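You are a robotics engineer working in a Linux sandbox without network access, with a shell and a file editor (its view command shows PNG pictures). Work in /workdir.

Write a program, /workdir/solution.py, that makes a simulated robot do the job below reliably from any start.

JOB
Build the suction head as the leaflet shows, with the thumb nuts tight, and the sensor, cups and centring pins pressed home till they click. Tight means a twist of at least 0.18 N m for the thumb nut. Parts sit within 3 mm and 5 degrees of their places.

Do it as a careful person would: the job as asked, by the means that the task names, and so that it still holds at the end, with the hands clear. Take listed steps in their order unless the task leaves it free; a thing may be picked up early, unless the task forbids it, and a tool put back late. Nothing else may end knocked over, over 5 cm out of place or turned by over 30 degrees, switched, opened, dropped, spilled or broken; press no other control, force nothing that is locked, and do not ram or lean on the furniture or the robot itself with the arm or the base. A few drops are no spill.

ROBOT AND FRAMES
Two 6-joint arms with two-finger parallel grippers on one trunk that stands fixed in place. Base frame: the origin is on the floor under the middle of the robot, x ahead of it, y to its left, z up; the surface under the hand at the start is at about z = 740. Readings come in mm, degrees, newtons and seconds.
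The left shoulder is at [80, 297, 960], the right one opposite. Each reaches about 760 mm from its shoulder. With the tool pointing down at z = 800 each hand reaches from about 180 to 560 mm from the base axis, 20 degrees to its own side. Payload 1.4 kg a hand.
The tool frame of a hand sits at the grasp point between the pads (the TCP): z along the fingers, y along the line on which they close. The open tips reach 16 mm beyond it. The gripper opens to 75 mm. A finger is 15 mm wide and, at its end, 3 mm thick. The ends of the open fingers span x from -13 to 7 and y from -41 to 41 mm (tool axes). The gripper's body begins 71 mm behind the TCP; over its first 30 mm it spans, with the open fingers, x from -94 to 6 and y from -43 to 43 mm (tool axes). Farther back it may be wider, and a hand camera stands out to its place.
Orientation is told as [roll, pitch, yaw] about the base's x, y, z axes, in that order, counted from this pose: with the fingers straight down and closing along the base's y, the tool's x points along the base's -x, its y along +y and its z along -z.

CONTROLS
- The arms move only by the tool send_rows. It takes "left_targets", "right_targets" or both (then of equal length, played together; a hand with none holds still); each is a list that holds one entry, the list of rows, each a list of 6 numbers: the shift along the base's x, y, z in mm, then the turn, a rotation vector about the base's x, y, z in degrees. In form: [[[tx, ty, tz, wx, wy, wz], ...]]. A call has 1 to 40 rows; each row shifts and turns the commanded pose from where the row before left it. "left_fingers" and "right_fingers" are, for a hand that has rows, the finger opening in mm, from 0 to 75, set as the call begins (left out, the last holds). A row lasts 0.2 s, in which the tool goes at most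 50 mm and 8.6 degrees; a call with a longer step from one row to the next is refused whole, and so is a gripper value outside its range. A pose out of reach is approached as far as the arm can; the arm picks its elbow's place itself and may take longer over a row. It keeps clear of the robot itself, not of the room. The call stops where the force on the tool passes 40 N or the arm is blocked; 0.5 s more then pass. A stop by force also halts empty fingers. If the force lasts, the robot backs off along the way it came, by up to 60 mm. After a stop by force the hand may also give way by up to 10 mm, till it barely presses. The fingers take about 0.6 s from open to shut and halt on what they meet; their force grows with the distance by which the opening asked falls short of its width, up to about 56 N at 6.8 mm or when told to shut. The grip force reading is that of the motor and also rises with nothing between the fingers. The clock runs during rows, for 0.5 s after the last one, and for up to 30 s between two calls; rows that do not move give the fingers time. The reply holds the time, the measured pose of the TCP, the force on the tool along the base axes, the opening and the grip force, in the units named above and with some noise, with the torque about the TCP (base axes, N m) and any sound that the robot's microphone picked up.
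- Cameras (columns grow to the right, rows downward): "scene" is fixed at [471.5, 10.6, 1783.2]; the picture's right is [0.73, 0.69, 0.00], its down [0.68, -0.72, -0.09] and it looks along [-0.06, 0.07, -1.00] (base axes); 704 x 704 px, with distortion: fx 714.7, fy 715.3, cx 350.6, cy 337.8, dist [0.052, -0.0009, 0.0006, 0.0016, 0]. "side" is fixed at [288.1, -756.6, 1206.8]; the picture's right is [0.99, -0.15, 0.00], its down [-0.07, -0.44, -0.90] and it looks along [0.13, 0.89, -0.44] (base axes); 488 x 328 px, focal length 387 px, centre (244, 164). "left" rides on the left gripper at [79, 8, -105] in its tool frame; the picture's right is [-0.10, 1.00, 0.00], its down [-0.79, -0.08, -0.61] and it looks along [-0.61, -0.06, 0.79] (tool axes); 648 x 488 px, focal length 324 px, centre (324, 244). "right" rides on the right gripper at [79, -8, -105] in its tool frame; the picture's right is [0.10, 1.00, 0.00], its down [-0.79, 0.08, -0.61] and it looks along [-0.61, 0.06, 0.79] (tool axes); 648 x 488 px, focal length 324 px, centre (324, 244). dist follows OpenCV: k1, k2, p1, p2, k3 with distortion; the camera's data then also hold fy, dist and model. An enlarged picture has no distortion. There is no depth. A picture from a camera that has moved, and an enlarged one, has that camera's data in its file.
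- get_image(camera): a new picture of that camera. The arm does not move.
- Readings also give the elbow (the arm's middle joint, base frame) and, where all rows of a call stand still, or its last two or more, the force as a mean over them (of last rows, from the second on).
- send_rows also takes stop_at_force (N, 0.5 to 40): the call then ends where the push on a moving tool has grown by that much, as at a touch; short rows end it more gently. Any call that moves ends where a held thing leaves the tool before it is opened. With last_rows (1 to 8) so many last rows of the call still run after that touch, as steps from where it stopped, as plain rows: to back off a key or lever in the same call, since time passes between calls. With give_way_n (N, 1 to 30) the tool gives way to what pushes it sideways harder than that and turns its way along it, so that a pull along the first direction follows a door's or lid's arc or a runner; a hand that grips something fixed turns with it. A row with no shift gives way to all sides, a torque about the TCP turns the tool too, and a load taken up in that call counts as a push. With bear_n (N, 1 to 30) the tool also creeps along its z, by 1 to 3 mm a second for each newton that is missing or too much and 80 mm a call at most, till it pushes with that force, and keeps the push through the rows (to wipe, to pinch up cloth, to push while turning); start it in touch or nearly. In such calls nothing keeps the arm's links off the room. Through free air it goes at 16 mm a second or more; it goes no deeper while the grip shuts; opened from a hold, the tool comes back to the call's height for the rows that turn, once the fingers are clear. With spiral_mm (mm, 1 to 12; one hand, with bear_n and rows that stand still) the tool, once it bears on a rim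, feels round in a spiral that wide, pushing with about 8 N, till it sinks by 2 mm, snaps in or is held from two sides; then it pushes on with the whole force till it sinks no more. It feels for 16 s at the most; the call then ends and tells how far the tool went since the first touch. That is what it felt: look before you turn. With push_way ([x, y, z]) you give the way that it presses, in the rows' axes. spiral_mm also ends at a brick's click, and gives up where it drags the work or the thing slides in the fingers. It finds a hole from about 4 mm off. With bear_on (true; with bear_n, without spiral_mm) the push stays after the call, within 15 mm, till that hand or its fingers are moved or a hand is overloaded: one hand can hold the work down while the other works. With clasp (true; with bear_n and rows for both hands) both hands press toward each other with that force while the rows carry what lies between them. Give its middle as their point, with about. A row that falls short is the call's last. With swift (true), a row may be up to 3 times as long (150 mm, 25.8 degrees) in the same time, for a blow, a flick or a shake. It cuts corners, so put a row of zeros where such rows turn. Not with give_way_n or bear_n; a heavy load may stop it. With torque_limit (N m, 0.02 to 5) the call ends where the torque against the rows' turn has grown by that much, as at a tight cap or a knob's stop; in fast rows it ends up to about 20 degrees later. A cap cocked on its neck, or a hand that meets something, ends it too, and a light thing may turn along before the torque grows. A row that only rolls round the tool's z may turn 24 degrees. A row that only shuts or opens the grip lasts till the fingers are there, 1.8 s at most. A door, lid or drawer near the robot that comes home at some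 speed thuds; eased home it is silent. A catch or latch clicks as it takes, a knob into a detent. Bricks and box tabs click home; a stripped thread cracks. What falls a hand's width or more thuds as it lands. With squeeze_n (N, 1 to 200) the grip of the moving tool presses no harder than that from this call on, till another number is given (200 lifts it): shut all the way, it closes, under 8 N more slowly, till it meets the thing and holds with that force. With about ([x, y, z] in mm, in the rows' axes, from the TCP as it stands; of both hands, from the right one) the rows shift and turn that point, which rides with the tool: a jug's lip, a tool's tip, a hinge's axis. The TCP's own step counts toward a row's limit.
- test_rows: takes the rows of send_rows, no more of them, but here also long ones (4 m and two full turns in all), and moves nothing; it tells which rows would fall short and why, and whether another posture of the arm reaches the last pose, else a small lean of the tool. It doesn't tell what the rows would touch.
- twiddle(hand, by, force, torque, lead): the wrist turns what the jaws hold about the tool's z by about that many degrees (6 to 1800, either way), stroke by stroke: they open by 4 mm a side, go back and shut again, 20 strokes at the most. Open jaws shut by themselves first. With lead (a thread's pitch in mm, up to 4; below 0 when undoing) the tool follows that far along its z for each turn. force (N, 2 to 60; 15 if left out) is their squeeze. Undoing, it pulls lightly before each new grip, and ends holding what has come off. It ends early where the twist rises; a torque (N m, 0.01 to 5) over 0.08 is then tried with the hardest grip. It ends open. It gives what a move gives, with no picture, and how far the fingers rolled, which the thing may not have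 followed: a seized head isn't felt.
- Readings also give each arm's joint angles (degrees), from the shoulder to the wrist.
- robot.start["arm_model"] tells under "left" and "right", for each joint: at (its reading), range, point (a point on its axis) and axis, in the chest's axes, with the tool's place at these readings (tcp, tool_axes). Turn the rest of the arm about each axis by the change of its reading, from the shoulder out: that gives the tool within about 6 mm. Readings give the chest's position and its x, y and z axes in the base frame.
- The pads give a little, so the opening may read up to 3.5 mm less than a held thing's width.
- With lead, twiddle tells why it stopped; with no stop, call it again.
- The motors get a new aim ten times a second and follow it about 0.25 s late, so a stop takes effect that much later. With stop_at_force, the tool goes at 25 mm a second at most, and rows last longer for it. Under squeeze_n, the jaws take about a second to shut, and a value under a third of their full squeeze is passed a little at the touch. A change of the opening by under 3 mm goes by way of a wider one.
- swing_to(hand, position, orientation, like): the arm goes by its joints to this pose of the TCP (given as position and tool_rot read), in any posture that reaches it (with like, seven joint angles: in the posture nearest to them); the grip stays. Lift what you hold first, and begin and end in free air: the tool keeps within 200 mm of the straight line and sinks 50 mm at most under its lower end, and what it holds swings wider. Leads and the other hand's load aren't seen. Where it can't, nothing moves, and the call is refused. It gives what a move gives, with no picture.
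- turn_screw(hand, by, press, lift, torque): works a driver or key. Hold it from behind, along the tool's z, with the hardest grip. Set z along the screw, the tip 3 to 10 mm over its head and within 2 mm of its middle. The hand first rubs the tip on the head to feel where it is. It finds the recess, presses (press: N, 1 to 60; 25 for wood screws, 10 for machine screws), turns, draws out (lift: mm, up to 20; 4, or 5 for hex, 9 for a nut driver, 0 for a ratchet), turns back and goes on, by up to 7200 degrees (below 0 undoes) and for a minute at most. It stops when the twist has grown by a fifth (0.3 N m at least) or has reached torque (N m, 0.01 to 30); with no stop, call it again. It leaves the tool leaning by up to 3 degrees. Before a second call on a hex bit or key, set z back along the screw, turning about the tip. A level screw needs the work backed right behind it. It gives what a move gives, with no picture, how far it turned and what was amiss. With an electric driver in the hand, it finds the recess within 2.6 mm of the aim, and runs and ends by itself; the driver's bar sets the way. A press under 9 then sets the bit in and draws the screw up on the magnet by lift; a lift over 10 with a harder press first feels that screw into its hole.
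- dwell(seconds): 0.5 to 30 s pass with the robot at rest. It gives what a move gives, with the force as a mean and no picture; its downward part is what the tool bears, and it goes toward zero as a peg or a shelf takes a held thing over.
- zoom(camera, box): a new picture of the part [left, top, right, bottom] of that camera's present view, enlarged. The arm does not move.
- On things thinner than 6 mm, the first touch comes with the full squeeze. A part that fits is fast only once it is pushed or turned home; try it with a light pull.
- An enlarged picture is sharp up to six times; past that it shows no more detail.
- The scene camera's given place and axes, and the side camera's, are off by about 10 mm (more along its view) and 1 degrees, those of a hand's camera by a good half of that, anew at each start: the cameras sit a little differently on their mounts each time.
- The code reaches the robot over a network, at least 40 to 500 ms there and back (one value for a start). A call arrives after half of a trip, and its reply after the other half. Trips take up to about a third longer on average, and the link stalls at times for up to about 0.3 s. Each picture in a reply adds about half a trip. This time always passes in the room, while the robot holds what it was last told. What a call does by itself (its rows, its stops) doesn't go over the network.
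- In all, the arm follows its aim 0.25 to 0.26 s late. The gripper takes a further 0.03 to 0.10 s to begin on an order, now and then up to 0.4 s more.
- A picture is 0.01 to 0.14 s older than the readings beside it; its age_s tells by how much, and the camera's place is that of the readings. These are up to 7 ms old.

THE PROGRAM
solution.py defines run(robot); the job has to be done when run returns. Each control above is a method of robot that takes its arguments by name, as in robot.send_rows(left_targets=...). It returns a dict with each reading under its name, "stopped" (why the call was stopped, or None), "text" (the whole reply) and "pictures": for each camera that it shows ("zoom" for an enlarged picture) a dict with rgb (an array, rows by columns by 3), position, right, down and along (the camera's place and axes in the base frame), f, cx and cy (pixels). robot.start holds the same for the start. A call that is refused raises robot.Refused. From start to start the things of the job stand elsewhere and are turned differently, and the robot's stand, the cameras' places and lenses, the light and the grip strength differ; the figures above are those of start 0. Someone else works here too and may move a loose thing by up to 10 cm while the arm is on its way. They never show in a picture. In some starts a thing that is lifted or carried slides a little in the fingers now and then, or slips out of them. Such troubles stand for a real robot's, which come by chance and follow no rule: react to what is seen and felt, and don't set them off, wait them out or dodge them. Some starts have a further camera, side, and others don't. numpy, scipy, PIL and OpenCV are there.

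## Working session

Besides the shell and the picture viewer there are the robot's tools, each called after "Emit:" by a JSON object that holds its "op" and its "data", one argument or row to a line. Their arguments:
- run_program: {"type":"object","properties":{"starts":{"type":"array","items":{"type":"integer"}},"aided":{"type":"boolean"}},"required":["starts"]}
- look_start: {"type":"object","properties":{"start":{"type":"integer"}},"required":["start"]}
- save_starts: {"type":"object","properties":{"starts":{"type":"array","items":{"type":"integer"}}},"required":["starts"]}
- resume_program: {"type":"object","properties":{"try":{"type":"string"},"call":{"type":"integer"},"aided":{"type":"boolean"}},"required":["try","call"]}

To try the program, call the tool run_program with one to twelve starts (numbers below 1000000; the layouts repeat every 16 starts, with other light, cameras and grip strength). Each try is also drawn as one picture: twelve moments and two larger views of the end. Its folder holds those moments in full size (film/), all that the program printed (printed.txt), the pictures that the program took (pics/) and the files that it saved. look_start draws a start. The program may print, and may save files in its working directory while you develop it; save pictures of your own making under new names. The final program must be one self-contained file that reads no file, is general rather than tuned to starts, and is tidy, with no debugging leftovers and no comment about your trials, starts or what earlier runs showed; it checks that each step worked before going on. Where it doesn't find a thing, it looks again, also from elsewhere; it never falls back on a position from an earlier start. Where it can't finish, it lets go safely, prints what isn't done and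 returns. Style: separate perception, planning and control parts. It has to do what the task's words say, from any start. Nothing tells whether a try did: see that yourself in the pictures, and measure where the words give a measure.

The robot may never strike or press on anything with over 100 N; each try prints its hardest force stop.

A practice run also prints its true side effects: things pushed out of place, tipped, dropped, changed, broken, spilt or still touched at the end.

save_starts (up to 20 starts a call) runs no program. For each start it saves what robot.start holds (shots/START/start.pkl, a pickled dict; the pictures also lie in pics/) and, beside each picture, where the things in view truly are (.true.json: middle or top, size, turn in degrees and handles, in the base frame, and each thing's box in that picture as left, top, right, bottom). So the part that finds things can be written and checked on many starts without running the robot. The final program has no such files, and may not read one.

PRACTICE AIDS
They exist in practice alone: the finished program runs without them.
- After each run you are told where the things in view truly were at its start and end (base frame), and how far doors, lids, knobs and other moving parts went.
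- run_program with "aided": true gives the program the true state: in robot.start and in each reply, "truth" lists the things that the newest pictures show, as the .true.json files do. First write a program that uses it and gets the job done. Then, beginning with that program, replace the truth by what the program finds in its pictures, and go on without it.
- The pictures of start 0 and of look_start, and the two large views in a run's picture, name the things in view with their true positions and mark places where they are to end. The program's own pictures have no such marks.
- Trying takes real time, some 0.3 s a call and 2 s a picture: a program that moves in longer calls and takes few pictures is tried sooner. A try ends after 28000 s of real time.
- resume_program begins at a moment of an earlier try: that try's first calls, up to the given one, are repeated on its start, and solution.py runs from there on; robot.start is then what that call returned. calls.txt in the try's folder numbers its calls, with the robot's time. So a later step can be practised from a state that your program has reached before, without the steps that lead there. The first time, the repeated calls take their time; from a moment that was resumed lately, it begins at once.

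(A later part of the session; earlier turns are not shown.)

```bash
cd /workdir && cat src/d_fit.py src/h_eyes.py
```

```text
# ======================================================================================
# Perception: pictures, and fitting shapes to their edges
# ======================================================================================

def traits(rgb):
    """The three numbers by which a tint is told."""
    r, g, b = np.moveaxis(rgb, -1, 0)
    return np.stack([np.log((r + 8) / (g + 8)), np.log((b + 8) / (g + 8)), (r + g + b) / 3], -1)


class View:
    """One picture with its lens. Things in it are told in the camera's own frame."""

    def __init__(self, picture):
        self.rgb = np.ascontiguousarray(picture["rgb"])
        self.f = float(picture["f"])
        self.centre = np.array([picture["cx"], picture["cy"]], float) - 0.5
        self.size = np.array(self.rgb.shape[1::-1])
        axes = np.c_[picture["right"], picture["down"], picture["along"]]
        self.told = pose(picture["position"], Rotation.from_matrix(axes).as_matrix())
        self.tone = cv2.GaussianBlur(self.rgb.astype(np.float32), (0, 0), 0.8)
        self._slopes = {}

    def lens(self):
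        return np.array([[self.f, 0, self.centre[0]], [0, self.f, self.centre[1]], [0, 0, 1]])

    def project(self, points):
        points = np.asarray(points, float)
        return self.f * points[..., :2] / np.maximum(points[..., 2:], 1e-3) + self.centre

    def ray(self, pixel):
        return np.r_[(np.asarray(pixel, float) - self.centre) / self.f, 1]

    def holds(self, pixels, border=3):
        return ((pixels >= border) & (pixels <= self.size - 1 - border)).all(-1)

    def sample(self, image, pixels):
        pixels = np.asarray(pixels, np.float32)
        grid = pixels.reshape(len(pixels), -1, 2)
        values = cv2.remap(image, grid, None, cv2.INTER_LINEAR, borderMode=cv2.BORDER_REPLICATE)
        return values.reshape(pixels.shape[:-1] + image.shape[2:])

    def cap_bonus(self, kind, T):
        """A bonus if the colour of a kind's cap shows at its top, and a penalty if at its foot."""
        if kind.cap is None:
            return 0.0
        ends = np.outer(np.r_[3:12:2, kind.height - np.r_[3:12:2]], Z)
        seen, (low, high) = traits(self.sample(self.tone, self.project(apply(T, ends)))), np.array(kind.cap).T
        foot, top = ((seen > low) & (seen < high)).all(1).reshape(2, -1).mean(1)
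        return 0.4 * float(top - foot)

    def slopes(self, stride):
        """How clear an edge lies near each stride-th pixel, for eight directions of its normal."""
        if stride not in self._slopes:
            xx, xy, yy = np.zeros((3,) + self.rgb.shape[:2], np.float32)
            for channel in range(3):
                soft = cv2.GaussianBlur(16 * np.sqrt(self.tone[..., channel] + 6), (0, 0), 0.8)
                gx, gy = (cv2.Sobel(soft, cv2.CV_32F, k, 1 - k, scale=1 / 8) for k in (1, 0))
                xx, xy, yy = xx + gx * gx, xy + gx * gy, yy + gy * gy
            power = xx + yy + 1e-6
            clear, maps = 255 * power / (power + 16), []
            kernel = np.ones((2 * (stride // 2) + 3,) * 2, np.uint8)
            for k in range(8):
                c, s = math.cos(k * math.pi / 8), math.sin(k * math.pi / 8)
                share = (c * c * xx + 2 * c * s * xy + s * s * yy) / power
                along = (clear * cv2.pow(share, 6)).astype(np.uint8)
                maps.append(cv2.blur(cv2.dilate(along, kernel), (stride | 3,) * 2)[::stride, ::stride])
            self._slopes[stride] = np.array(maps)
        return self._slopes[stride]


def visible_edges(view, shape, T, screens=(), spacing=5.0):
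    """Edge points of a shape at T that the camera sees: places, pixels and normals in the picture.

    screens are the placed shapes that may stand in front of it.
    """
    eye = inverse(T)[:3, 3]
    step = spacing * max(np.linalg.norm(eye - shape.middle), 60) / view.f
    local, tangents = shape.edges(eye, step)
    points = apply(T, local)
    keep = (points[:, 2] > 25) & view.holds(view.project(points))
    local, tangents, points = local[keep], tangents[keep], points[keep]
    keep = ~shape.hides(eye, local)
    for screen in screens:
        if keep.any():
            keep[keep] = ~screen.hides(np.zeros(3), points[keep], 0.8)
    points, tangents = points[keep], tangents[keep] @ T[:3, :3].T
    pixels = view.project(points)
    along = view.project(points + 0.01 * tangents) - pixels
    along /= np.linalg.norm(along, axis=1, keepdims=True) + 1e-12
    return points, pixels, np.c_[-along[:, 1], along[:, 0]]


def edge_candidates(view, pixels, normals, reach, count=4):
    """The clearest edges across each pixel: their offsets along the normal and their weights."""
    offsets = np.arange(-reach - 2, reach + 3)
    line = pixels[:, None] + offsets[:, None] * normals[:, None]
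    along = np.c_[normals[:, 1], -normals[:, 0]][:, None]
    tones = sum(view.sample(view.tone, line + k * along) for k in (-1.5, 0, 1.5)) / 3
    slope = np.linalg.norm(tones[:, 2:] - tones[:, :-2], axis=2) / 2
    left, mid, right = slope[:, :-2], slope[:, 1:-1], slope[:, 2:]
    peaks = np.where((mid >= left) & (mid > right), mid, 0)
    best = np.argsort(-peaks, axis=1)[:, :count]
    left, mid, right, peak = (np.take_along_axis(a, best, 1) for a in (left, mid, right, peaks))
    where = best - reach + np.clip((left - right) / (2 * (left - 2 * mid + right) - 1e-9), -0.5, 0.5)
    peak *= 8 / np.sqrt(np.take_along_axis(tones[:, 2:-2].mean(2), best, 1) + 6)
    return where, peak ** 2 / (peak ** 2 + 3.5 ** 2) * (peak > 1.2)


class Sighting:
    """What a fit found: the pose, how well the edges bear it out and how much they tell.

    information is the inverse covariance of a step about the point `about`. support is the share
    of the count of edge points that were found. evidence also grows with the length of those
    edges, and so tells between poses that show more or fewer of them.
    """

    def __init__(self, T, about, information, support=0.0, count=0, evidence=0.0):
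        self.T, self.about, self.information = T, about, information
        self.support, self.count, self.evidence = support, count, evidence


def fit(views, shape, T, spread, screens=(), reach=8, about=None, rounds=3, expected=None):
    """Fits the pose T of a shape to the views' edges.

    All views are from one camera at one place. spread is the covariance of the likely step from
    the expected pose (T if none), about the point `about`; reach is how many pixels off the edges
    may be at T.
    """
    start, prior = T if expected is None else expected, np.linalg.inv(spread)
    if about is None:
        about = apply(start, shape.middle)
    anchor = apply(inverse(start), about)
    finest = max(view.f for view in views)
    for stage in range(rounds):
        now = reach * (3.0 / reach) ** (stage / max(rounds - 1, 1)) if reach > 3 else 3
        rows = []
        for view in views:
            span = max(3, int(now * view.f / finest + 0.5))
            points, pixels, normals = visible_edges(view, shape, T, screens)
            if len(points):
                where, weight = edge_candidates(view, pixels, normals, span)
                where += ((pixels - view.centre) * normals).sum(1)[:, None]
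                rows.append((apply(inverse(T), points), normals, where, weight,
                             np.full(len(points), view.f), np.full(len(points), span)))
        if not rows:
            return Sighting(T, about, np.zeros((6, 6)))
        local, normals, where, weight, f, span = (np.concatenate(a) for a in zip(*rows))
        for width in (0.55, 0.45, 0.36, 0.3, 0.25):
            p, centre = apply(T, local), apply(T, anchor)
            flat = (p[:, :2] * normals).sum(1) / p[:, 2]
            miss = where - (f * flat)[:, None]
            sigma = np.maximum(span * width, 0.9)[:, None]
            likely = weight * np.exp(-0.5 * (miss / sigma) ** 2)
            total = likely.sum(1)
            trust = total / (total + 0.15)
            miss = (likely * miss).sum(1) / (total + 1e-9)
            slope = np.c_[normals, -flat] * (f / p[:, 2])[:, None]
            J = np.c_[slope, np.cross(p - centre, slope) * math.pi / 180]
            weighted = J * (trust / (2.0 * sigma[:, 0]) ** 2)[:, None]
            information = weighted.T @ J
            step = np.linalg.solve(information + prior,
                                   weighted.T @ miss - prior @ step_between(start, T, about))
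            T = nudged(T, step, centre)
    cells = np.c_[p[:, :2] * (f / p[:, 2] / 5)[:, None], np.abs(normals[:, 0]) > 0.7, f].round()
    _, which, crowd = np.unique(cells, axis=0, return_inverse=True, return_counts=True)
    girth = 2 * math.pi * shape.radius * sum(view.f for view in views) / p[:, 2].mean() / 5
    return Sighting(T, apply(T, anchor), information, float(likely.max(1).mean()), len(local),
                    float(((likely.max(1) - 0.35) / crowd[which.ravel()]).sum() / girth))


def slide(maps, layers, cells, reach):
    """The mean of the maps' layers under a pattern of cells, for every shift within reach."""
    shifts, (u, v) = np.arange(-reach, reach + 1), cells.round().astype(int).T
    _, height, width = maps.shape
    rows = ((v[:, None] + shifts).clip(0, height - 1) + layers[:, None] * height) * width
    columns = (u[:, None] + shifts).clip(0, width - 1)
    total = maps.ravel()[rows[:, :, None] + columns[:, None, :]].sum(0, dtype=np.uint16)
    return total / np.float32(255 * max(len(cells), 1))


class Pattern:
    """The picture of a shape as a pattern of edges, with probes just inside and outside it."""

    def __init__(self, view, shape, T, screens, spacing):
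        _, pixels, normals = visible_edges(view, shape, T, screens, spacing)
        every = len(pixels) // 120 + 1
        self.view, self.middle = view, view.project(apply(T, shape.middle))
        self.offsets, self.normals = pixels[::every] - self.middle, normals[::every]
        self.ways = np.arctan2(self.normals[:, 1], self.normals[:, 0]) * 8 / math.pi
        self.shape, self.T, self.probes = shape, T, None

    def edge_match(self, roll, stride, reach):
        cells = (self.middle + self.offsets @ turn(roll * Z)[:2, :2].T) / stride
        return slide(self.view.slopes(stride), np.round(self.ways + roll / 22.5).astype(int) % 8, cells, reach)

    def tint_match(self, tint, roll, stride, reach):
        """How well a map of a colour, with a cell for each stride, fills the outline and ends there."""
        if self.probes is None:
            view, back = self.view, inverse(self.T)
            probes = np.vstack([self.offsets + side * 2.5 * view.f / self.T[2, 3] * self.normals
                                for side in SIDES])
            far = np.c_[(probes + self.middle - view.centre) / view.f, np.ones(len(probes))] * 3000
            inside = self.shape.hides(back[:3, 3], apply(back, far))
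            self.probes = probes[inside][::2], probes[~inside]
        within, beyond = (slide(tint[None], np.zeros(len(probes), int),
                                (self.middle + probes @ turn(roll * Z)[:2, :2].T) / stride, reach)
                          for probes in self.probes)
        return 0.5 * within - 0.25 * beyond


def search(view, shape, guesses, screens, reach, stride, rolls=(0,), tint=None, each=1):
    """Slides and rolls the pictures of a shape at the guessed poses over a view, up to reach pixels.

    Gives the poses that match best, the best first.
    """
    peaks, steps = [], int(reach / stride + 0.5)
    for T in guesses:
        pattern = Pattern(view, shape, T, screens, 5.0 + stride)
        for roll in rolls if len(pattern.ways) > 7 else ():
            score = pattern.edge_match(roll, stride, steps)
            if tint is not None:
                score += pattern.tint_match(tint, roll, stride, steps)
            for _ in range(each):
                _, best, _, (u, v) = cv2.minMaxLoc(score)
                cv2.circle(score, (u, v), 3, -1, -1)
                peaks.append((best, T, roll, pattern.middle, stride * (np.array([u, v]) - steps)))
    for _, T, roll, middle, shift in sorted(peaks, key=lambda peak: -peak[0]):
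        ray = unit(view.ray(middle))
        yield pose(R=turn_between(ray, view.ray(middle + shift)) @ turn(ray * roll)) @ T


def any_attitude(kind, middle):
    """Poses of a round thing with its middle there which, rolled about the line of sight, are all
    that it can have; and those rolls."""
    step = min(math.degrees(6 / kind.shape.radius), 22.5)
    facing = turn_between(Z, -middle)
    attitudes = [facing @ turn(aspect * Y) for aspect in np.arange(10, 91 if kind.reversible else 171, 20)]
    return [pose(middle - R @ kind.shape.middle, R) for R in attitudes], np.arange(0, 360, step)
# ======================================================================================
# Perception: looking with the hand cameras
# ======================================================================================

class Eye:
    """The camera on one hand."""

    SEEN, CLEAR = 0.45, 0.6

    def __init__(self, world, hand):
        self.world, self.hand, self.calibration = world, hand, world.calibration
        self.views = []

    def camera(self, x=None):
        return self.calibration.camera(self.hand, self.world.body.joints(self.hand), x)

    def look(self, closely_at=None, radius=30.0):
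        """Takes a picture, and an enlarged one of a ball round a point if one is given."""
        body = self.world.body
        self.views = [View(body.call("get_image", camera=self.hand)["pictures"][self.hand])]
        if closely_at is not None:
            view, point = self.views[0], apply(inverse(self.camera()), closely_at)
            times = min(view.size[1] / 2 / (view.f * radius / max(point[2], 50)), 4)
            half = view.size / times / 2
            middle = np.clip(view.project(point), half, view.size - half)
            if times > 1.5:
                part = [int(v) for v in np.r_[middle - half, middle + half]]
                self.views.append(View(body.call("zoom", camera=self.hand, box=part)["pictures"]["zoom"]))

    def _reach(self, shape, T, doubt, about):
        """How many pixels from its pose T a shape may show."""
        points = apply(T, shape.corners[::len(shape.corners) // 8])
        slips = [np.sqrt(np.trace((lever(p - about) @ doubt @ lever(p - about).T)[:3, :3])) / max(p[2], 80)
                 for p in points]
        return float(np.clip(2.2 * self.views[0].f * np.median(slips), 4, 70))

    def _sharpen(self, shape, rough, doubt, screens, expected):
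        """Carries a fit on in the enlarged picture, if there is one."""
        if len(self.views) == 1:
            return rough
        reach = int(2.5 * self.views[1].f / self.views[0].f)
        fine = fit(self.views, shape, rough.T, doubt, screens, reach, apply(expected @ inverse(rough.T), rough.about),
                   expected=expected)
        fine.support = max(fine.support, rough.support)
        return fine

    def _best_fit(self, shape, T, doubt, screens, about, others=()):
        """Fits a shape from T and some other poses, searching as widely as the doubt asks for."""
        wide, reach, starts = self.views[0], self._reach(shape, T, doubt, about), [T]
        if reach > 7 or others:
            rolls, stride = ((-6, -3, 0, 3, 6), 4) if reach > 30 else ((0,), 2)
            starts += itertools.islice(search(wide, shape, [T, *others], screens, reach, stride, rolls),
                                       3 if reach > 30 or others else 1)
        rough = max((fit([wide], shape, start, doubt, screens, 9 if reach > 30 else 6, about, expected=T)
                     for start in starts), key=lambda sighting: sighting.support)
        return self._sharpen(shape, rough, doubt, screens, T)

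    def learn_mount(self):
        """Finds the camera's place on the hand from the fingers' outlines."""
        def seen(x):
            return inverse(self.calibration.mount(self.hand, x))

        T = seen(self.calibration.x)
        about, fingers = T[:3, 3], fingers_at(self.world.body.opening(self.hand))
        doubt = self.calibration.expect(seen, about)
        found = max((fit(self.views, fingers, shifted(T, (dx, dy, 0)), doubt, (), 9, about, expected=T)
                     for dx in (-8, -3, 3, 8) for dy in (-8, -3, 3, 8)), key=lambda s: s.support)
        print('  mount', round(found.support, 2), step_between(T, found.T))  # DEV
        if found.support > 0.5:
            self.calibration.learn(seen, found, spread_of(0.1, 0.2))
        return found.support > 0.5

    def learn_from_frame(self, but=()):
        """Corrects the calibration by the frame and what is on it. Tells whether that was seen."""
        def seen(x):
            return inverse(self.camera(x)) @ self.calibration.frame(x)

        world, T = self.world, seen(self.calibration.x)
        screens = world.screens(self.camera(), [t for t in world.things if t.carrier == "frame" and t not in but])
        shape, about = world.assembly(but), T[:3, 3]
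        found = self._best_fit(shape, T, self.calibration.expect(seen, about), screens, about)
        if found.support < self.CLEAR:
            pushed = turned(spread_of([9, 9, 0], [0, 0, 4]), T)
            moved = self._best_fit(shape, T, self.calibration.expect(seen, about) + pushed, screens, about)
            print('  frame moved?', round(found.support, 2), round(moved.support, 2))  # DEV
            if moved.support > max(found.support, self.SEEN) + 0.07:
                self.calibration.frame_disturbed(9, 4)
                found = moved
        good = found.support > self.SEEN and found.count > 60
        before = world.carrier_pose(self.hand)  # DEV
        if good:
            self.calibration.learn(seen, found, spread_of(0.1, 0.04))
        print('  frame', round(found.support, 2), found.count, 'tool', step_between(before, world.carrier_pose(self.hand)), 'place', self.calibration.x[6:9])  # DEV
        return good

    def sight(self, thing, slack, others=()):
        """Corrects the pose of a thing that is in a hand or on the frame. Tells whether it was seen.

        slack is the covariance of what may have happened to it, and others are more poses to try.
        """
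        shape, to_camera = thing.kind.shape, inverse(self.camera()) @ self.world.carrier_pose(thing.carrier)
        T, doubt = to_camera @ thing.local, turned(thing.doubt + slack, to_camera)
        about, screens = apply(T, shape.middle), self.world.screens(self.camera(), [thing])
        found = self._best_fit(shape, T, 2 * doubt, screens, about, [to_camera @ each for each in others])
        good = found.support > self.SEEN and found.count > 20
        before = thing.local  # DEV
        if good:
            noise = np.linalg.inv(found.information + 1e-6 * np.eye(6)) \
                + spread_of([0.05, 0.05, 0.8], 0.2, turn_between(Z, about))
            gain = doubt @ np.linalg.inv(doubt + noise)
            thing.local = inverse(to_camera) @ nudged(T, gain @ step_between(T, found.T, about), about)
            thing.doubt = turned(doubt - gain @ doubt, inverse(to_camera))
        print('  sight', thing.kind.name, round(found.support, 2), found.count, step_between(before, thing.local, apply(before, shape.middle)), 'along %.1f' % (step_between(T, found.T, about)[:3] @ unit(about)), 'sd', np.sqrt(np.diag(thing.doubt)))  # DEV
        return good

    def find(self, thing):
        """Finds a loose thing near where it was last seen, however it lies. Tells whether it did."""
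        world, kind, wide, camera = self.world, thing.kind, self.views[0], self.camera()
        back, screens = inverse(camera), world.screens(camera, [thing])
        T, middle = back @ thing.local, apply(back @ thing.local, kind.shape.middle)
        reach = 16 * wide.f / middle[2]
        rolls = np.arange(-2, 3) * math.degrees(4 / kind.shape.radius) if kind.period else (0,)
        starts = list(itertools.islice(search(wide, kind.shape, [T], screens, reach, 2, rolls, each=2), 2))
        if kind.period:
            level = turn(heading(thing.local[:3, 0]) * Z)
            guesses = [back @ resting(kind, level @ tilt, camera, middle, world.floor) for tilt in kind.tilts]
        else:
            guesses, rolls = any_attitude(kind, middle)
        starts += itertools.islice(search(wide, kind.shape, guesses, (), reach, 2, rolls), 5)
        trials = []
        for start in starts:
            lying = resting(kind, settled(camera @ start), camera, apply(start, kind.shape.middle), world.floor)
            doubt = turned(spread_of([4, 4, 2.5], [2, 2, 8] if abs(lying[2, 2]) > 0.999 and not kind.period else 8), back)
            found = fit([wide], kind.shape, back @ lying, doubt, screens, 6)
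            merit = (0.4 * found.support + found.evidence + wide.cap_bonus(kind, found.T)
                     + world.likelihood(kind, camera @ found.T))
            trials.append((merit - world.clashes(kind, camera @ found.T, [thing]), found, doubt, back @ lying))
        merit, found, doubt, lying = max(trials, key=lambda trial: trial[0])
        found = self._sharpen(kind.shape, found, doubt, screens, lying)
        good = merit > 0 and found.support > self.SEEN and found.count > 20
        print('  find', kind.name, round(found.support, 2), found.count, [(round(t[0], 2), round(angle((camera @ t[1].T)[:3, 2], Z))) for t in trials], 'was', round(angle(thing.local[:3, 2], Z)), 'off', apply(camera, found.about) - apply(camera, middle))  # DEV
        if good:
            self._learn_from_lying(thing, found)
            thing.local, thing.doubt = self.camera() @ found.T, spread_of(1.0, 2.0)
        return good

    def _learn_from_lying(self, thing, found):
        """Corrects the calibration by a thing that lies at a known height, near a known place."""
        kind, camera = thing.kind, self.camera()
        lying = resting(kind, settled(camera @ found.T), camera, found.about, self.world.floor)
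        apart = (apply(thing.local, kind.shape.middle) - apply(lying, kind.shape.middle)) * (1, 1, 0)
        flat = abs(wrap(angle(lying[:3, 2], Z), 90)) < 0.1 and angle(lying[:3, 2], (camera @ found.T)[:3, 2]) < 4
        sideways = max(3.0, np.linalg.norm(apart))
        floor = spread_of([sideways, sideways, 0.5 if flat else 5], 60) + turned(
            spread_of([0, 0, 1], 0), turn_between(Z, camera[:3, :3] @ found.about))
        before = self.world.carrier_pose(self.hand)  # DEV
        self.calibration.learn(lambda x: inverse(self.camera(x)) @ shifted(lying, apart), found,
                               turned(floor, inverse(camera)))
        print('  learnt', step_between(before, self.world.carrier_pose(self.hand)), 'rest', apply(self.camera(), found.about)[2].round(1), apply(lying, kind.shape.middle)[2].round(1))  # DEV
```

```bash
cd /workdir && cat src/i_survey.py src/l_route.py
```

```text
# ======================================================================================
# Perception: the survey of the table by the fixed camera
# ======================================================================================

class Overview(View):
    """Enlarged pictures of the scene camera, joined into one that looks straight down.

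    Its maps of colours and areas have a cell for every second pixel.
    """

    AREA, GRAIN = np.array([[790.0, 580], [150, -540]]), 0.6

    def __init__(self, pictures):
        place = np.array(pictures[0]["position"], float)
        cy, cx = (self.AREA[0] - place[:2]) / self.GRAIN
        lens = dict(f=(place[2] - TABLE) / self.GRAIN, cx=cx, cy=cy,
                    position=place, right=-Y, down=-X, along=-Z)
        super().__init__(dict(lens, rgb=self._join(pictures, View(dict(lens, rgb=np.zeros((1, 1, 3)))))))
        small = self.tone[::2, ::2]
        middle = small[len(small) // 6:-len(small) // 6:4, 100:-100:4].reshape(-1, 3)
        greenness = 2 * middle[:, 1] - middle[:, 0] - middle[:, 2]
        balance = (115, 136, 118) / np.median(middle[greenness > np.median(greenness)], axis=0)
        self.traits = np.ascontiguousarray(traits(small * np.float32(balance)))
        self.green = self.tint([GREEN])
        self.table, self.foreign = self._table_and_foreign()

    def _join(self, pictures, whole):
        rows, columns = ((self.AREA[0] - self.AREA[1]) / self.GRAIN).astype(int)
        joined, filled = np.zeros((rows, columns, 3), np.uint8), np.zeros((rows, columns), np.float32)
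        for tile in map(View, pictures):
            H = whole.lens() @ whole.told[:3, :3].T @ tile.told[:3, :3] @ np.linalg.inv(tile.lens())
            ramps = [np.minimum(np.arange(n), np.arange(n)[::-1]).clip(0, 40) for n in tile.size[::-1]]
            weight = cv2.warpPerspective(np.outer(*ramps).astype(np.float32), H, (columns, rows))
            part = cv2.warpPerspective(tile.rgb, H, (columns, rows), flags=cv2.INTER_CUBIC)
            joined = cv2.blendLinear(joined, part, filled, weight)
            filled += weight
        return joined

    def _table_and_foreign(self):
        """The table top, and the large pale things that stand at its rim, such as the leaflet."""
        _, labels, stats, _ = cv2.connectedComponentsWithStats(cv2.erode(self.green, disc(4)))
        sizes = stats[1:, cv2.CC_STAT_AREA]
        green = np.uint8(np.isin(labels, 1 + np.flatnonzero(sizes > 0.2 * sizes.max())))
        table = cv2.fillConvexPoly(0 * green, cv2.convexHull(cv2.findNonZero(green)), 1)
        table &= self.traits[..., 2] > 0.5
        table = cv2.morphologyEx(table, cv2.MORPH_CLOSE, disc(12))
        rim = table > cv2.erode(table, disc(4), borderValue=0)
        pale, foreign = cv2.morphologyEx(self.tint([PALE]) * table, cv2.MORPH_CLOSE, disc(3)), 0 * table
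        for outline in cv2.findContours(pale, cv2.RETR_EXTERNAL, cv2.CHAIN_APPROX_NONE)[0]:
            if rim[outline[:, 0, 1], outline[:, 0, 0]].sum() > 60:
                cv2.fillConvexPoly(foreign, cv2.convexHull(outline), 1)
        return table > cv2.dilate(foreign, disc(2)), foreign

    def tint(self, tints):
        """A map of where one of these colours shows."""
        return np.max([cv2.inRange(self.traits, *np.array(tint, float).T) for tint in tints], axis=0)

    def plain(self, corners):
        """The part within some corners that has the same colour as its surroundings there."""
        hull = cv2.convexHull((self.project(corners) / 2).round().astype(np.int32))
        area = cv2.fillConvexPoly(0 * self.green, hull, 1) > 0
        levels = np.dstack([128 + 100 * self.traits[..., :2], 40 * np.log(self.traits[..., 2] + 8)])
        levels = levels.clip(0, 255).astype(np.uint8)
        usual = np.where(area[..., None], levels, np.median(levels[area], 0).astype(np.uint8))
        return area & (cv2.absdiff(levels, cv2.medianBlur(usual, 45)) < (8, 8, 5)).all(2)

    def places(self, kind, tint, count):
        """Where the footprint of a kind covers a colour best: (ray, yaw), the best first."""
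        shrink = int(kind.shape.radius ** 0.5 / 2.2) if kind.period else 1
        small = cv2.resize(tint, None, fx=1 / shrink, fy=1 / shrink, interpolation=cv2.INTER_AREA)
        half = np.ptp(kind.shape.corners, axis=0)[:2] / 2 / (2 * shrink * self.GRAIN)
        span = int(np.linalg.norm(half)) + 4
        cells = np.mgrid[-span:span + 1, -span:span + 1].transpose(1, 2, 0)
        best, yaws = np.zeros((2,) + small.shape, np.float32)
        for yaw in np.arange(0, 180, max(4.0, 120 / half[0])) if kind.period else (0,):
            beyond = (np.abs(cells @ turn(yaw * Z)[:2, :2]) - half).max(2)
            inside, rim = beyond < 0, (beyond > 1) & (beyond < 3)
            match = cv2.filter2D(small, cv2.CV_32F, np.float32(inside / inside.sum() - 0.3 * rim / rim.sum()))
            yaws[match > best], best = yaw, np.maximum(match, best)
        for _ in range(count):
            _, most, _, (u, v) = cv2.minMaxLoc(best)
            if most > 30:
                yield self.ray(2 * shrink * np.array([u, v]) + shrink - 1), float(yaws[v, u])
            cv2.circle(best, (u, v), int(1.6 * half.min()), 0, -1)


class Survey:
    """Finds the frame, all things that lie about, and the free part of the table."""

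    LEAST, SURE, PLAIN = 0.75, 1.05, 1.35

    def __init__(self, world):
        self.world, self.camera, self.view = world, None, None

    def take_pictures(self):
        scene = View(self.world.body.robot.start["pictures"]["scene"])
        area = np.mgrid[170:740:15, -500:550:15].reshape(2, -1).T
        pixels = scene.project(apply(inverse(scene.told), np.c_[area, np.full(len(area), TABLE)]))
        size, pictures = (scene.size * 0.36).astype(int), []
        for corner in itertools.product(*np.linspace(0, scene.size - size, 3).astype(int).T):
            if ((pixels > corner) & (pixels < corner + size)).all(1).any():
                part = [int(v) for v in (*corner, *(corner + size))]
                pictures.append(self.world.body.call("zoom", camera="scene", box=part)["pictures"]["zoom"])
        return pictures

    def update(self, pictures):
        """Finds the frame and all loose things anew. Tells whether the frame was found."""
        world, view = self.world, Overview(pictures)
        self.view, area = view, view.table & (view.green == 0)
        if not self._find_frame(area):
            return False
        world.things = [thing for thing in world.things if thing.carrier != "table"]
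        cells = view.project(apply(inverse(self.camera), Terrain.places()))
        world.table_top = (view.sample(np.uint8(view.table), cells / 2) > 0) & view.holds(cells)
        foreign = view.sample(view.foreign, cells / 2)
        world.ground = TABLE + np.minimum(4 * cv2.distanceTransform(foreign, cv2.DIST_L2, 3), 270)
        for (x, y), top in PLATFORM:
            world.ground[(np.abs(Terrain.places()[..., :2] - (x[0], y[0])) < (x[1], y[1])).all(2)] = top
        for kind in (SENSOR_TRAY, PIN_TRAY):
            self._find(kind, area)
        for thing in world.things:
            if thing.kind.deck:
                slab = np.array(thing.kind.deck) * list(itertools.product(SIDES, SIDES, (0, 1)))
                area &= ~view.plain(apply(inverse(self.camera) @ world.pose(thing), slab))
        for kind in (RAIL, BLOCK, SENSOR, PIN, CUP, NUT, SLEEVE):
            self._find(kind, area)
        return True

    def _find_frame(self, area):
        """The first sight of the frame also tells where the camera is."""
        world, view, first = self.world, self.view, self.camera is None
        camera = view.told if first else self.camera
        back = inverse(camera)
        doubt = spread_of([8, 8, 25], [1.5, 1.5, 2]) if first else spread_of([5, 5, 0.3], [0.1, 0.1, 2])
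        assembly = world.assembly()
        starts = [] if first else [back @ world.calibration.frame()]
        tint = view.tint([PALE] + [RED, BLUE, NAVY] * (len(assembly.pieces) > 1)) * area
        for (ray, yaw), flip in itertools.product(view.places(FRAME, tint, 2), (0, 180)):
            guess = back @ resting(FRAME, turn((yaw + flip) * Z), camera, ray, None)
            starts += itertools.islice(search(view, FRAME.shape, [guess], (), 50, 4, (-3, 0, 3)), 1)
        rough = sorted((fit([view], FRAME.shape, T, turned(doubt, back), reach=14) for T in starts),
                       key=lambda sighting: -sighting.support)
        best = max((fit([view], assembly, each.T, turned(doubt, back), reach=5) for each in rough[:3]),
                   key=lambda sighting: sighting.support, default=None)
        if best is None or best.support < 0.5:
            return False
        T = camera @ best.T
        flat = pose([*T[:2, 3], TABLE], turn(heading(T[:3, 0]) * Z))
        if first:
            self.camera = flat @ inverse(best.T)
        world.calibration.frame_seen_at(flat, first)
        return True

    def _find(self, kind, area):
        """Adds as many things of a kind as are missing, if they show in that part of the picture."""
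        world, view = self.world, self.view
        wanted = kind.count - sum(thing.kind is kind for thing in world.things)
        tint = view.tint(kind.tints) * area
        tray, holders = HOLDERS.get(kind, (None, ()))
        found = [self._judge(kind, world.pose(thing) @ pose([*place, TRAY_TOP]), tint, 0.2)
                 for thing in world.things for place in holders if thing.kind is tray and wanted]
        for ray, yaw in view.places(kind, tint, 2 * wanted + (0 if kind.period else 8)):
            sure = np.array([apply(T, kind.shape.middle) for score, _, T in found if score > self.SURE]).reshape(-1, 3)
            apart = np.linalg.norm(sure[:, None] - sure, axis=2) + np.tri(len(sure)) * 99 > 20
            if apart.all(0).sum() >= wanted + bool(kind.deck):
                break
            found.append(self._recognise(kind, ray, yaw, tint))
        for score, _, T in sorted(found, key=lambda each: -each[0]):
            if score > self.LEAST and wanted and not world.clashes(kind, T):
                world.things.append(Thing(kind, T, spread_of([1.5, 1.5, 2.5], 5)))
                world.things[-1].score = score # DEV
                wanted -= 1
            elif score > 0.5 and not world.clashes(kind, T): # DEV
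                self.next[kind.name]=round(score,2); break # DEV

    def _recognise(self, kind, ray, yaw, tint):
        """The best score and pose of a kind near a ray. It is first tried upright."""
        view, camera, back, floor = self.view, self.camera, inverse(self.camera), self.world.floor
        flips = range(0, kind.period or 1, 180)
        guesses = [back @ resting(kind, turn((yaw + flip) * Z) @ tilt, camera, ray, floor)
                   for tilt in kind.tilts for flip in flips]
        rolls = np.arange(-2, 3) * math.degrees(5 / kind.shape.radius) if kind.period else (0,)
        trials = [([guess], rolls, 1) for guess in guesses[:len(flips)]]
        trials.append((guesses[len(flips):], rolls, 3) if kind.period
                      else (*any_attitude(kind, apply(guesses[0], kind.shape.middle)), 4))
        best, reach = (0.0, 0.0, np.eye(4)), np.clip(0.6 * kind.shape.radius, 10, 24) / view.GRAIN
        for k, (guesses, rolls, count) in enumerate(trials):
            if k == len(flips) and best[0] > self.PLAIN:
                break
            for T in itertools.islice(search(view, kind.shape, guesses, (), reach, 2, rolls, tint), count):
                T = resting(kind, settled(camera @ T), camera, apply(T, kind.shape.middle), floor)
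                if not self.world.clashes(kind, T):
                    best = max(best, self._judge(kind, T, tint), key=lambda each: each[1])
        return best

    def _judge(self, kind, T, tint, bonus=0.0):
        """Fits a kind from a pose. Gives how surely one is there, the merit of this pose, and it."""
        world, view, back = self.world, self.view, inverse(self.camera)
        screens = [Placed(thing.kind.shape, back @ world.pose(thing)) for thing in world.things
                   if np.linalg.norm(world.pose(thing)[:2, 3] - T[:2, 3])
                   < thing.kind.shape.radius + kind.shape.radius + 50]
        doubt = spread_of([4, 4, 1], [0.2, 0.2, 3]) if kind.deck else \
            spread_of([3, 3, 2], [2, 2, 8] if T[2, 2] > 0.999 and not kind.period else 8)
        sighting = fit([view], kind.shape, back @ T, turned(doubt, back), screens, 7)
        if sighting.count < 20:
            return 0.0, 0.0, T
        T, support = self.camera @ sighting.T, sighting.support
        if kind.deck:
            posts = Shape(*kind.shape.pieces[1:])
            support = fit([view], posts, sighting.T, spread_of(0.5, 0.1), screens, 3, rounds=1).support
        match = Pattern(view, kind.shape, sighting.T, screens, 5).tint_match(tint, 0, 2, 0)
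        rest = match.item() + world.likelihood(kind, T) + view.cap_bonus(kind, sighting.T) + bonus
        return support + rest, (support if kind.deck else 0.4 * support + sighting.evidence) + rest, T
# ======================================================================================
# Planning: the route of each part from where it lies to its seat
# ======================================================================================

class Leg:
    """One move on a part's route: a hand goes to a pose and there does an action.

    The actions are "take", "seat", "set down" and "hand over"; the last goes on with the leg `then`.
    cost counts the rest of the route too.
    """

    def __init__(self, cost, action=None, hand=None, tool=None, opening=None, width=None, slant=0, then=None):
        self.cost, self.action, self.hand, self.tool = cost, action, hand, tool
        self.opening, self.width, self.slant, self.then = opening, width, slant, then


def cheapest(legs):
    return min(legs, key=lambda leg: leg.cost, default=Leg(np.inf))


class Route:
    """The ways for one part to one seat, directly or with a change of grip."""

    DETOUR = 2.5

    def __init__(self, planner, part, seat):
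        self.planner, self.world, self.part, self.seat = planner, planner.world, part, seat
        self.grips, self.terrain = GRIPS[part.kind], Terrain(planner.world, [part])
        self.seating = {hand: planner.at_seat(hand, seat, self.grips, self.terrain).costs + self.grips.costs
                        for hand in HANDS}
        self.least_detour = self.DETOUR + min(costs.min() for costs in self.seating.values())
        self._rests = None

    def first_leg(self, hand_at=None):
        """How to take the part. hand_at is (hand, tool) if a hand is already near it."""
        best, detours = Leg(np.inf), []
        for slant in sorted({side * slant for slant in self.grips.slants for side in SIDES}, key=abs):
            for hand in HANDS if best.cost > self.least_detour - self.DETOUR + 0.06 * abs(slant) else ():
                option = self.planner.at_part(hand, self.part, self.terrain, slant, hand_at)
                for k in np.flatnonzero(np.isfinite(option.costs)):
                    take = "take", hand, option.tools[k], option.openings[k], self.grips.widths[k], slant
                    best = cheapest([best, Leg(option.costs[k] + self.seating[hand][k], *take)])
                    detours.append((Leg(option.costs[k] + self.grips.costs[k], *take), k))
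        onward = {}
        for leg, k in sorted(detours, key=lambda each: each[0].cost):
            if leg.cost + self.least_detour + 0.5 >= best.cost or len(onward) > (12 if best.hand else 60):
                break
            if (leg.hand, k) not in onward:
                onward[leg.hand, k] = self._detour(leg.hand, self.grips.tools[k], leg.width).cost
            leg.cost += onward[leg.hand, k]
            best = cheapest([best, leg])
        return best

    def next_leg(self, hand, width):
        """How to go on with the part as the hand now holds it."""
        grip = inverse(self.part.local)
        option = self.planner.at_seat(hand, self.seat, Grips(self.part.kind, [(grip, width, 0)]), self.terrain, 5)
        direct = Leg(option.costs[0], "seat", hand, option.tools[0], option.openings[0], width)
        return direct if direct.cost < self.least_detour + 1 else cheapest([direct, self._detour(hand, grip, width)])

    def _detour(self, hand, grip, width):
        rest = self._set_down(hand, grip, width)
        return rest if rest.cost < self.least_detour + 1.5 else cheapest([rest, self._hand_over(hand, grip, width)])

    def _set_down(self, hand, grip, width):
        """Stands the part on the table at a spot from which it goes to its seat directly."""
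        kind, legs = self.part.kind, []
        if self._rests is None:
            self._rests = [(spot, min((self.planner.at_spot(each, spot, self.grips, self.terrain).costs
                                       + self.seating[each]).min() for each in HANDS))
                           for spot in (free_spots(self.world, self.terrain, kind) if kind not in HOLDERS else ())]
        for spot, onward in sorted(self._rests, key=lambda rest: rest[1]):
            if self.DETOUR + onward < cheapest(legs).cost:
                option = self.planner.at_spot(hand, spot, Grips(kind, [(grip, width, 0)]), self.terrain)
                legs.append(Leg(self.DETOUR + option.costs[0] + onward, "set down", hand, option.tools[0],
                                option.openings[0], width))
        return cheapest(legs)

    def _hand_over(self, hand, grip, width):
        """Holds the part out to the other hand, which then takes it to its seat directly."""
        taker, legs, checks = other_hand(hand), [], 0
        giver_shape = Shape(HAND_BODY, fingers_at(width))
        meetings, strains = meeting_poses(self.planner, hand)
        takes = inverse(grip) @ self.part.kind.turns(30) @ self.grips.tools[:, None]
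        costs = self.DETOUR + 0.5 + self.seating[taker][:, None] + 0.8 * (1 + takes[..., 2, 2])
        costs[takes[..., 2, 2] > 0.2] = np.inf
        for k, spin in zip(*np.unravel_index(np.argsort(costs, axis=None), costs.shape)):
            if costs[k, spin] + 0.5 >= cheapest(legs).cost or checks > 150:
                break
            checks, take, opening = checks + 1, takes[k, spin], self.grips.widths[k] + 2 * Planner.WIDE_GAP
            shut = apply(take, hand_points(self.grips.widths[k])[0])
            if giver_shape.distance(shut).min() < 3:
                continue
            fingers, body = (np.vstack([apply(take, points - back * Z) for back in (0, 20)])
                             for points in hand_points(opening))
            if giver_shape.distance(fingers).min() < 3 or giver_shape.distance(body).min() < 20:
                continue
            both = strains + np.maximum(*[self.planner.strain(taker, meetings @ take @ pose(-back * Z))
                                          for back in (0, 60)])
            then = Leg(0, "take", taker, take, opening, self.grips.widths[k])
            legs.append(Leg(costs[k, spin] + both.min(), "hand over", hand, meetings[both.argmin()],
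                            width + 2 * Planner.WIDE_GAP, width, then=then))
        return cheapest(legs)


def meeting_poses(planner, hand):
    """Poses in which a hand can hold a part out to the other one, and their strains."""
    inward = planner.calibration.links[hand].mirror
    yaws, leans, rolls = np.mgrid[0:91:15, 15:106:15, -180:180:20].reshape(3, -1)
    R = turns_about(2, inward * yaws) @ turns_about(1, -leans) @ turns_about(2, rolls) @ TOOL_DOWN
    tools = np.vstack([poses(np.array([x, 0, 990.0]), R) for x in (380, 480)])
    strains = np.maximum(planner.strain(hand, tools), planner.strain(hand, tools @ pose(-50 * Z)))
    return tools[np.isfinite(strains)], strains[np.isfinite(strains)]


def free_spots(world, terrain, kind, count=6):
    """Poses in which a part can stand on the bare table, far from other things and from each other."""
    bare = np.uint8(world.table_top & (terrain.heights < TABLE + 1))
    room = (cv2.distanceTransform(bare, cv2.DIST_L2, 3) * Terrain.CELL).ravel()
    x, y, yaw = np.mgrid[230:620:20, -440:441:20, 0:180:30 if kind.period else 180].reshape(3, -1)
    spots = poses(np.c_[x, y, TABLE + 0 * x], turns_about(2, yaw))
    outline = kind.shape.skin(12.0)
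    around = room[Terrain.cells(outline @ spots[:, :3, :3].transpose(0, 2, 1) + spots[:, None, :3, 3])].min(1)
    merit = np.where(around > 14, around.clip(0, 45) - 0.06 * np.abs(y) - 0.06 * np.abs(x - 380), -np.inf)
    for _ in range(count * (1 + bool(kind.period))):
        best = merit.argmax()
        if np.isfinite(merit[best]):
            yield spots[best]
        merit[(np.hypot(x - x[best], y - y[best]) < 110) & (np.abs(wrap(yaw - yaw[best], 180)) < 45)] = -np.inf


def next_route(planner, seats):
    """The route to begin with, and its first leg; None if no part is there or can be reached.

    Parts are shared out among the seats, and the hardest pair goes first, since each part that
    is mounted is in the way of later ones. A part that is hemmed in by its like waits for them.
    """
    world = planner.world
    parts = [thing for thing in world.things
             if thing.carrier == "table" and any(thing.kind is seat.kind for seat in seats)]
    terrain, costs = Terrain(world, parts), np.full((len(seats), len(parts)), 999.0)
    taking = [np.array([planner.at_part(hand, part, terrain).costs for hand in HANDS]) for part in parts]
    for i, seat in enumerate(seats):
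        grips = GRIPS[seat.kind]
        seating = np.array([planner.at_seat(hand, seat, grips, terrain).costs for hand in HANDS]) + grips.costs
        for j, part in enumerate(parts):
            if part.kind is seat.kind:
                costs[i, j] = min(99, (taking[j] + np.minimum(seating, Route.DETOUR + 1 + seating.min())).min())
    found = []
    for i, j in sorted(zip(*linear_sum_assignment(costs)), key=lambda pair: -costs[pair]):
        if costs[i, j] < 999:
            route = Route(planner, parts[j], seats[i])
            now = min(planner.at_part(hand, parts[j], route.terrain).costs.min() for hand in HANDS)
            hindrance = min(now, 99) - min(taking[j].min(), 99)
            leg = route.first_leg() if hindrance < 0.4 else None
            if leg and leg.hand:
                return route, leg
            found += [] if leg else [(hindrance, route)]
    for _, route in sorted(found, key=lambda each: each[0]):
        leg = route.first_leg()
        if leg.hand:
            return route, leg
    return None, None
```

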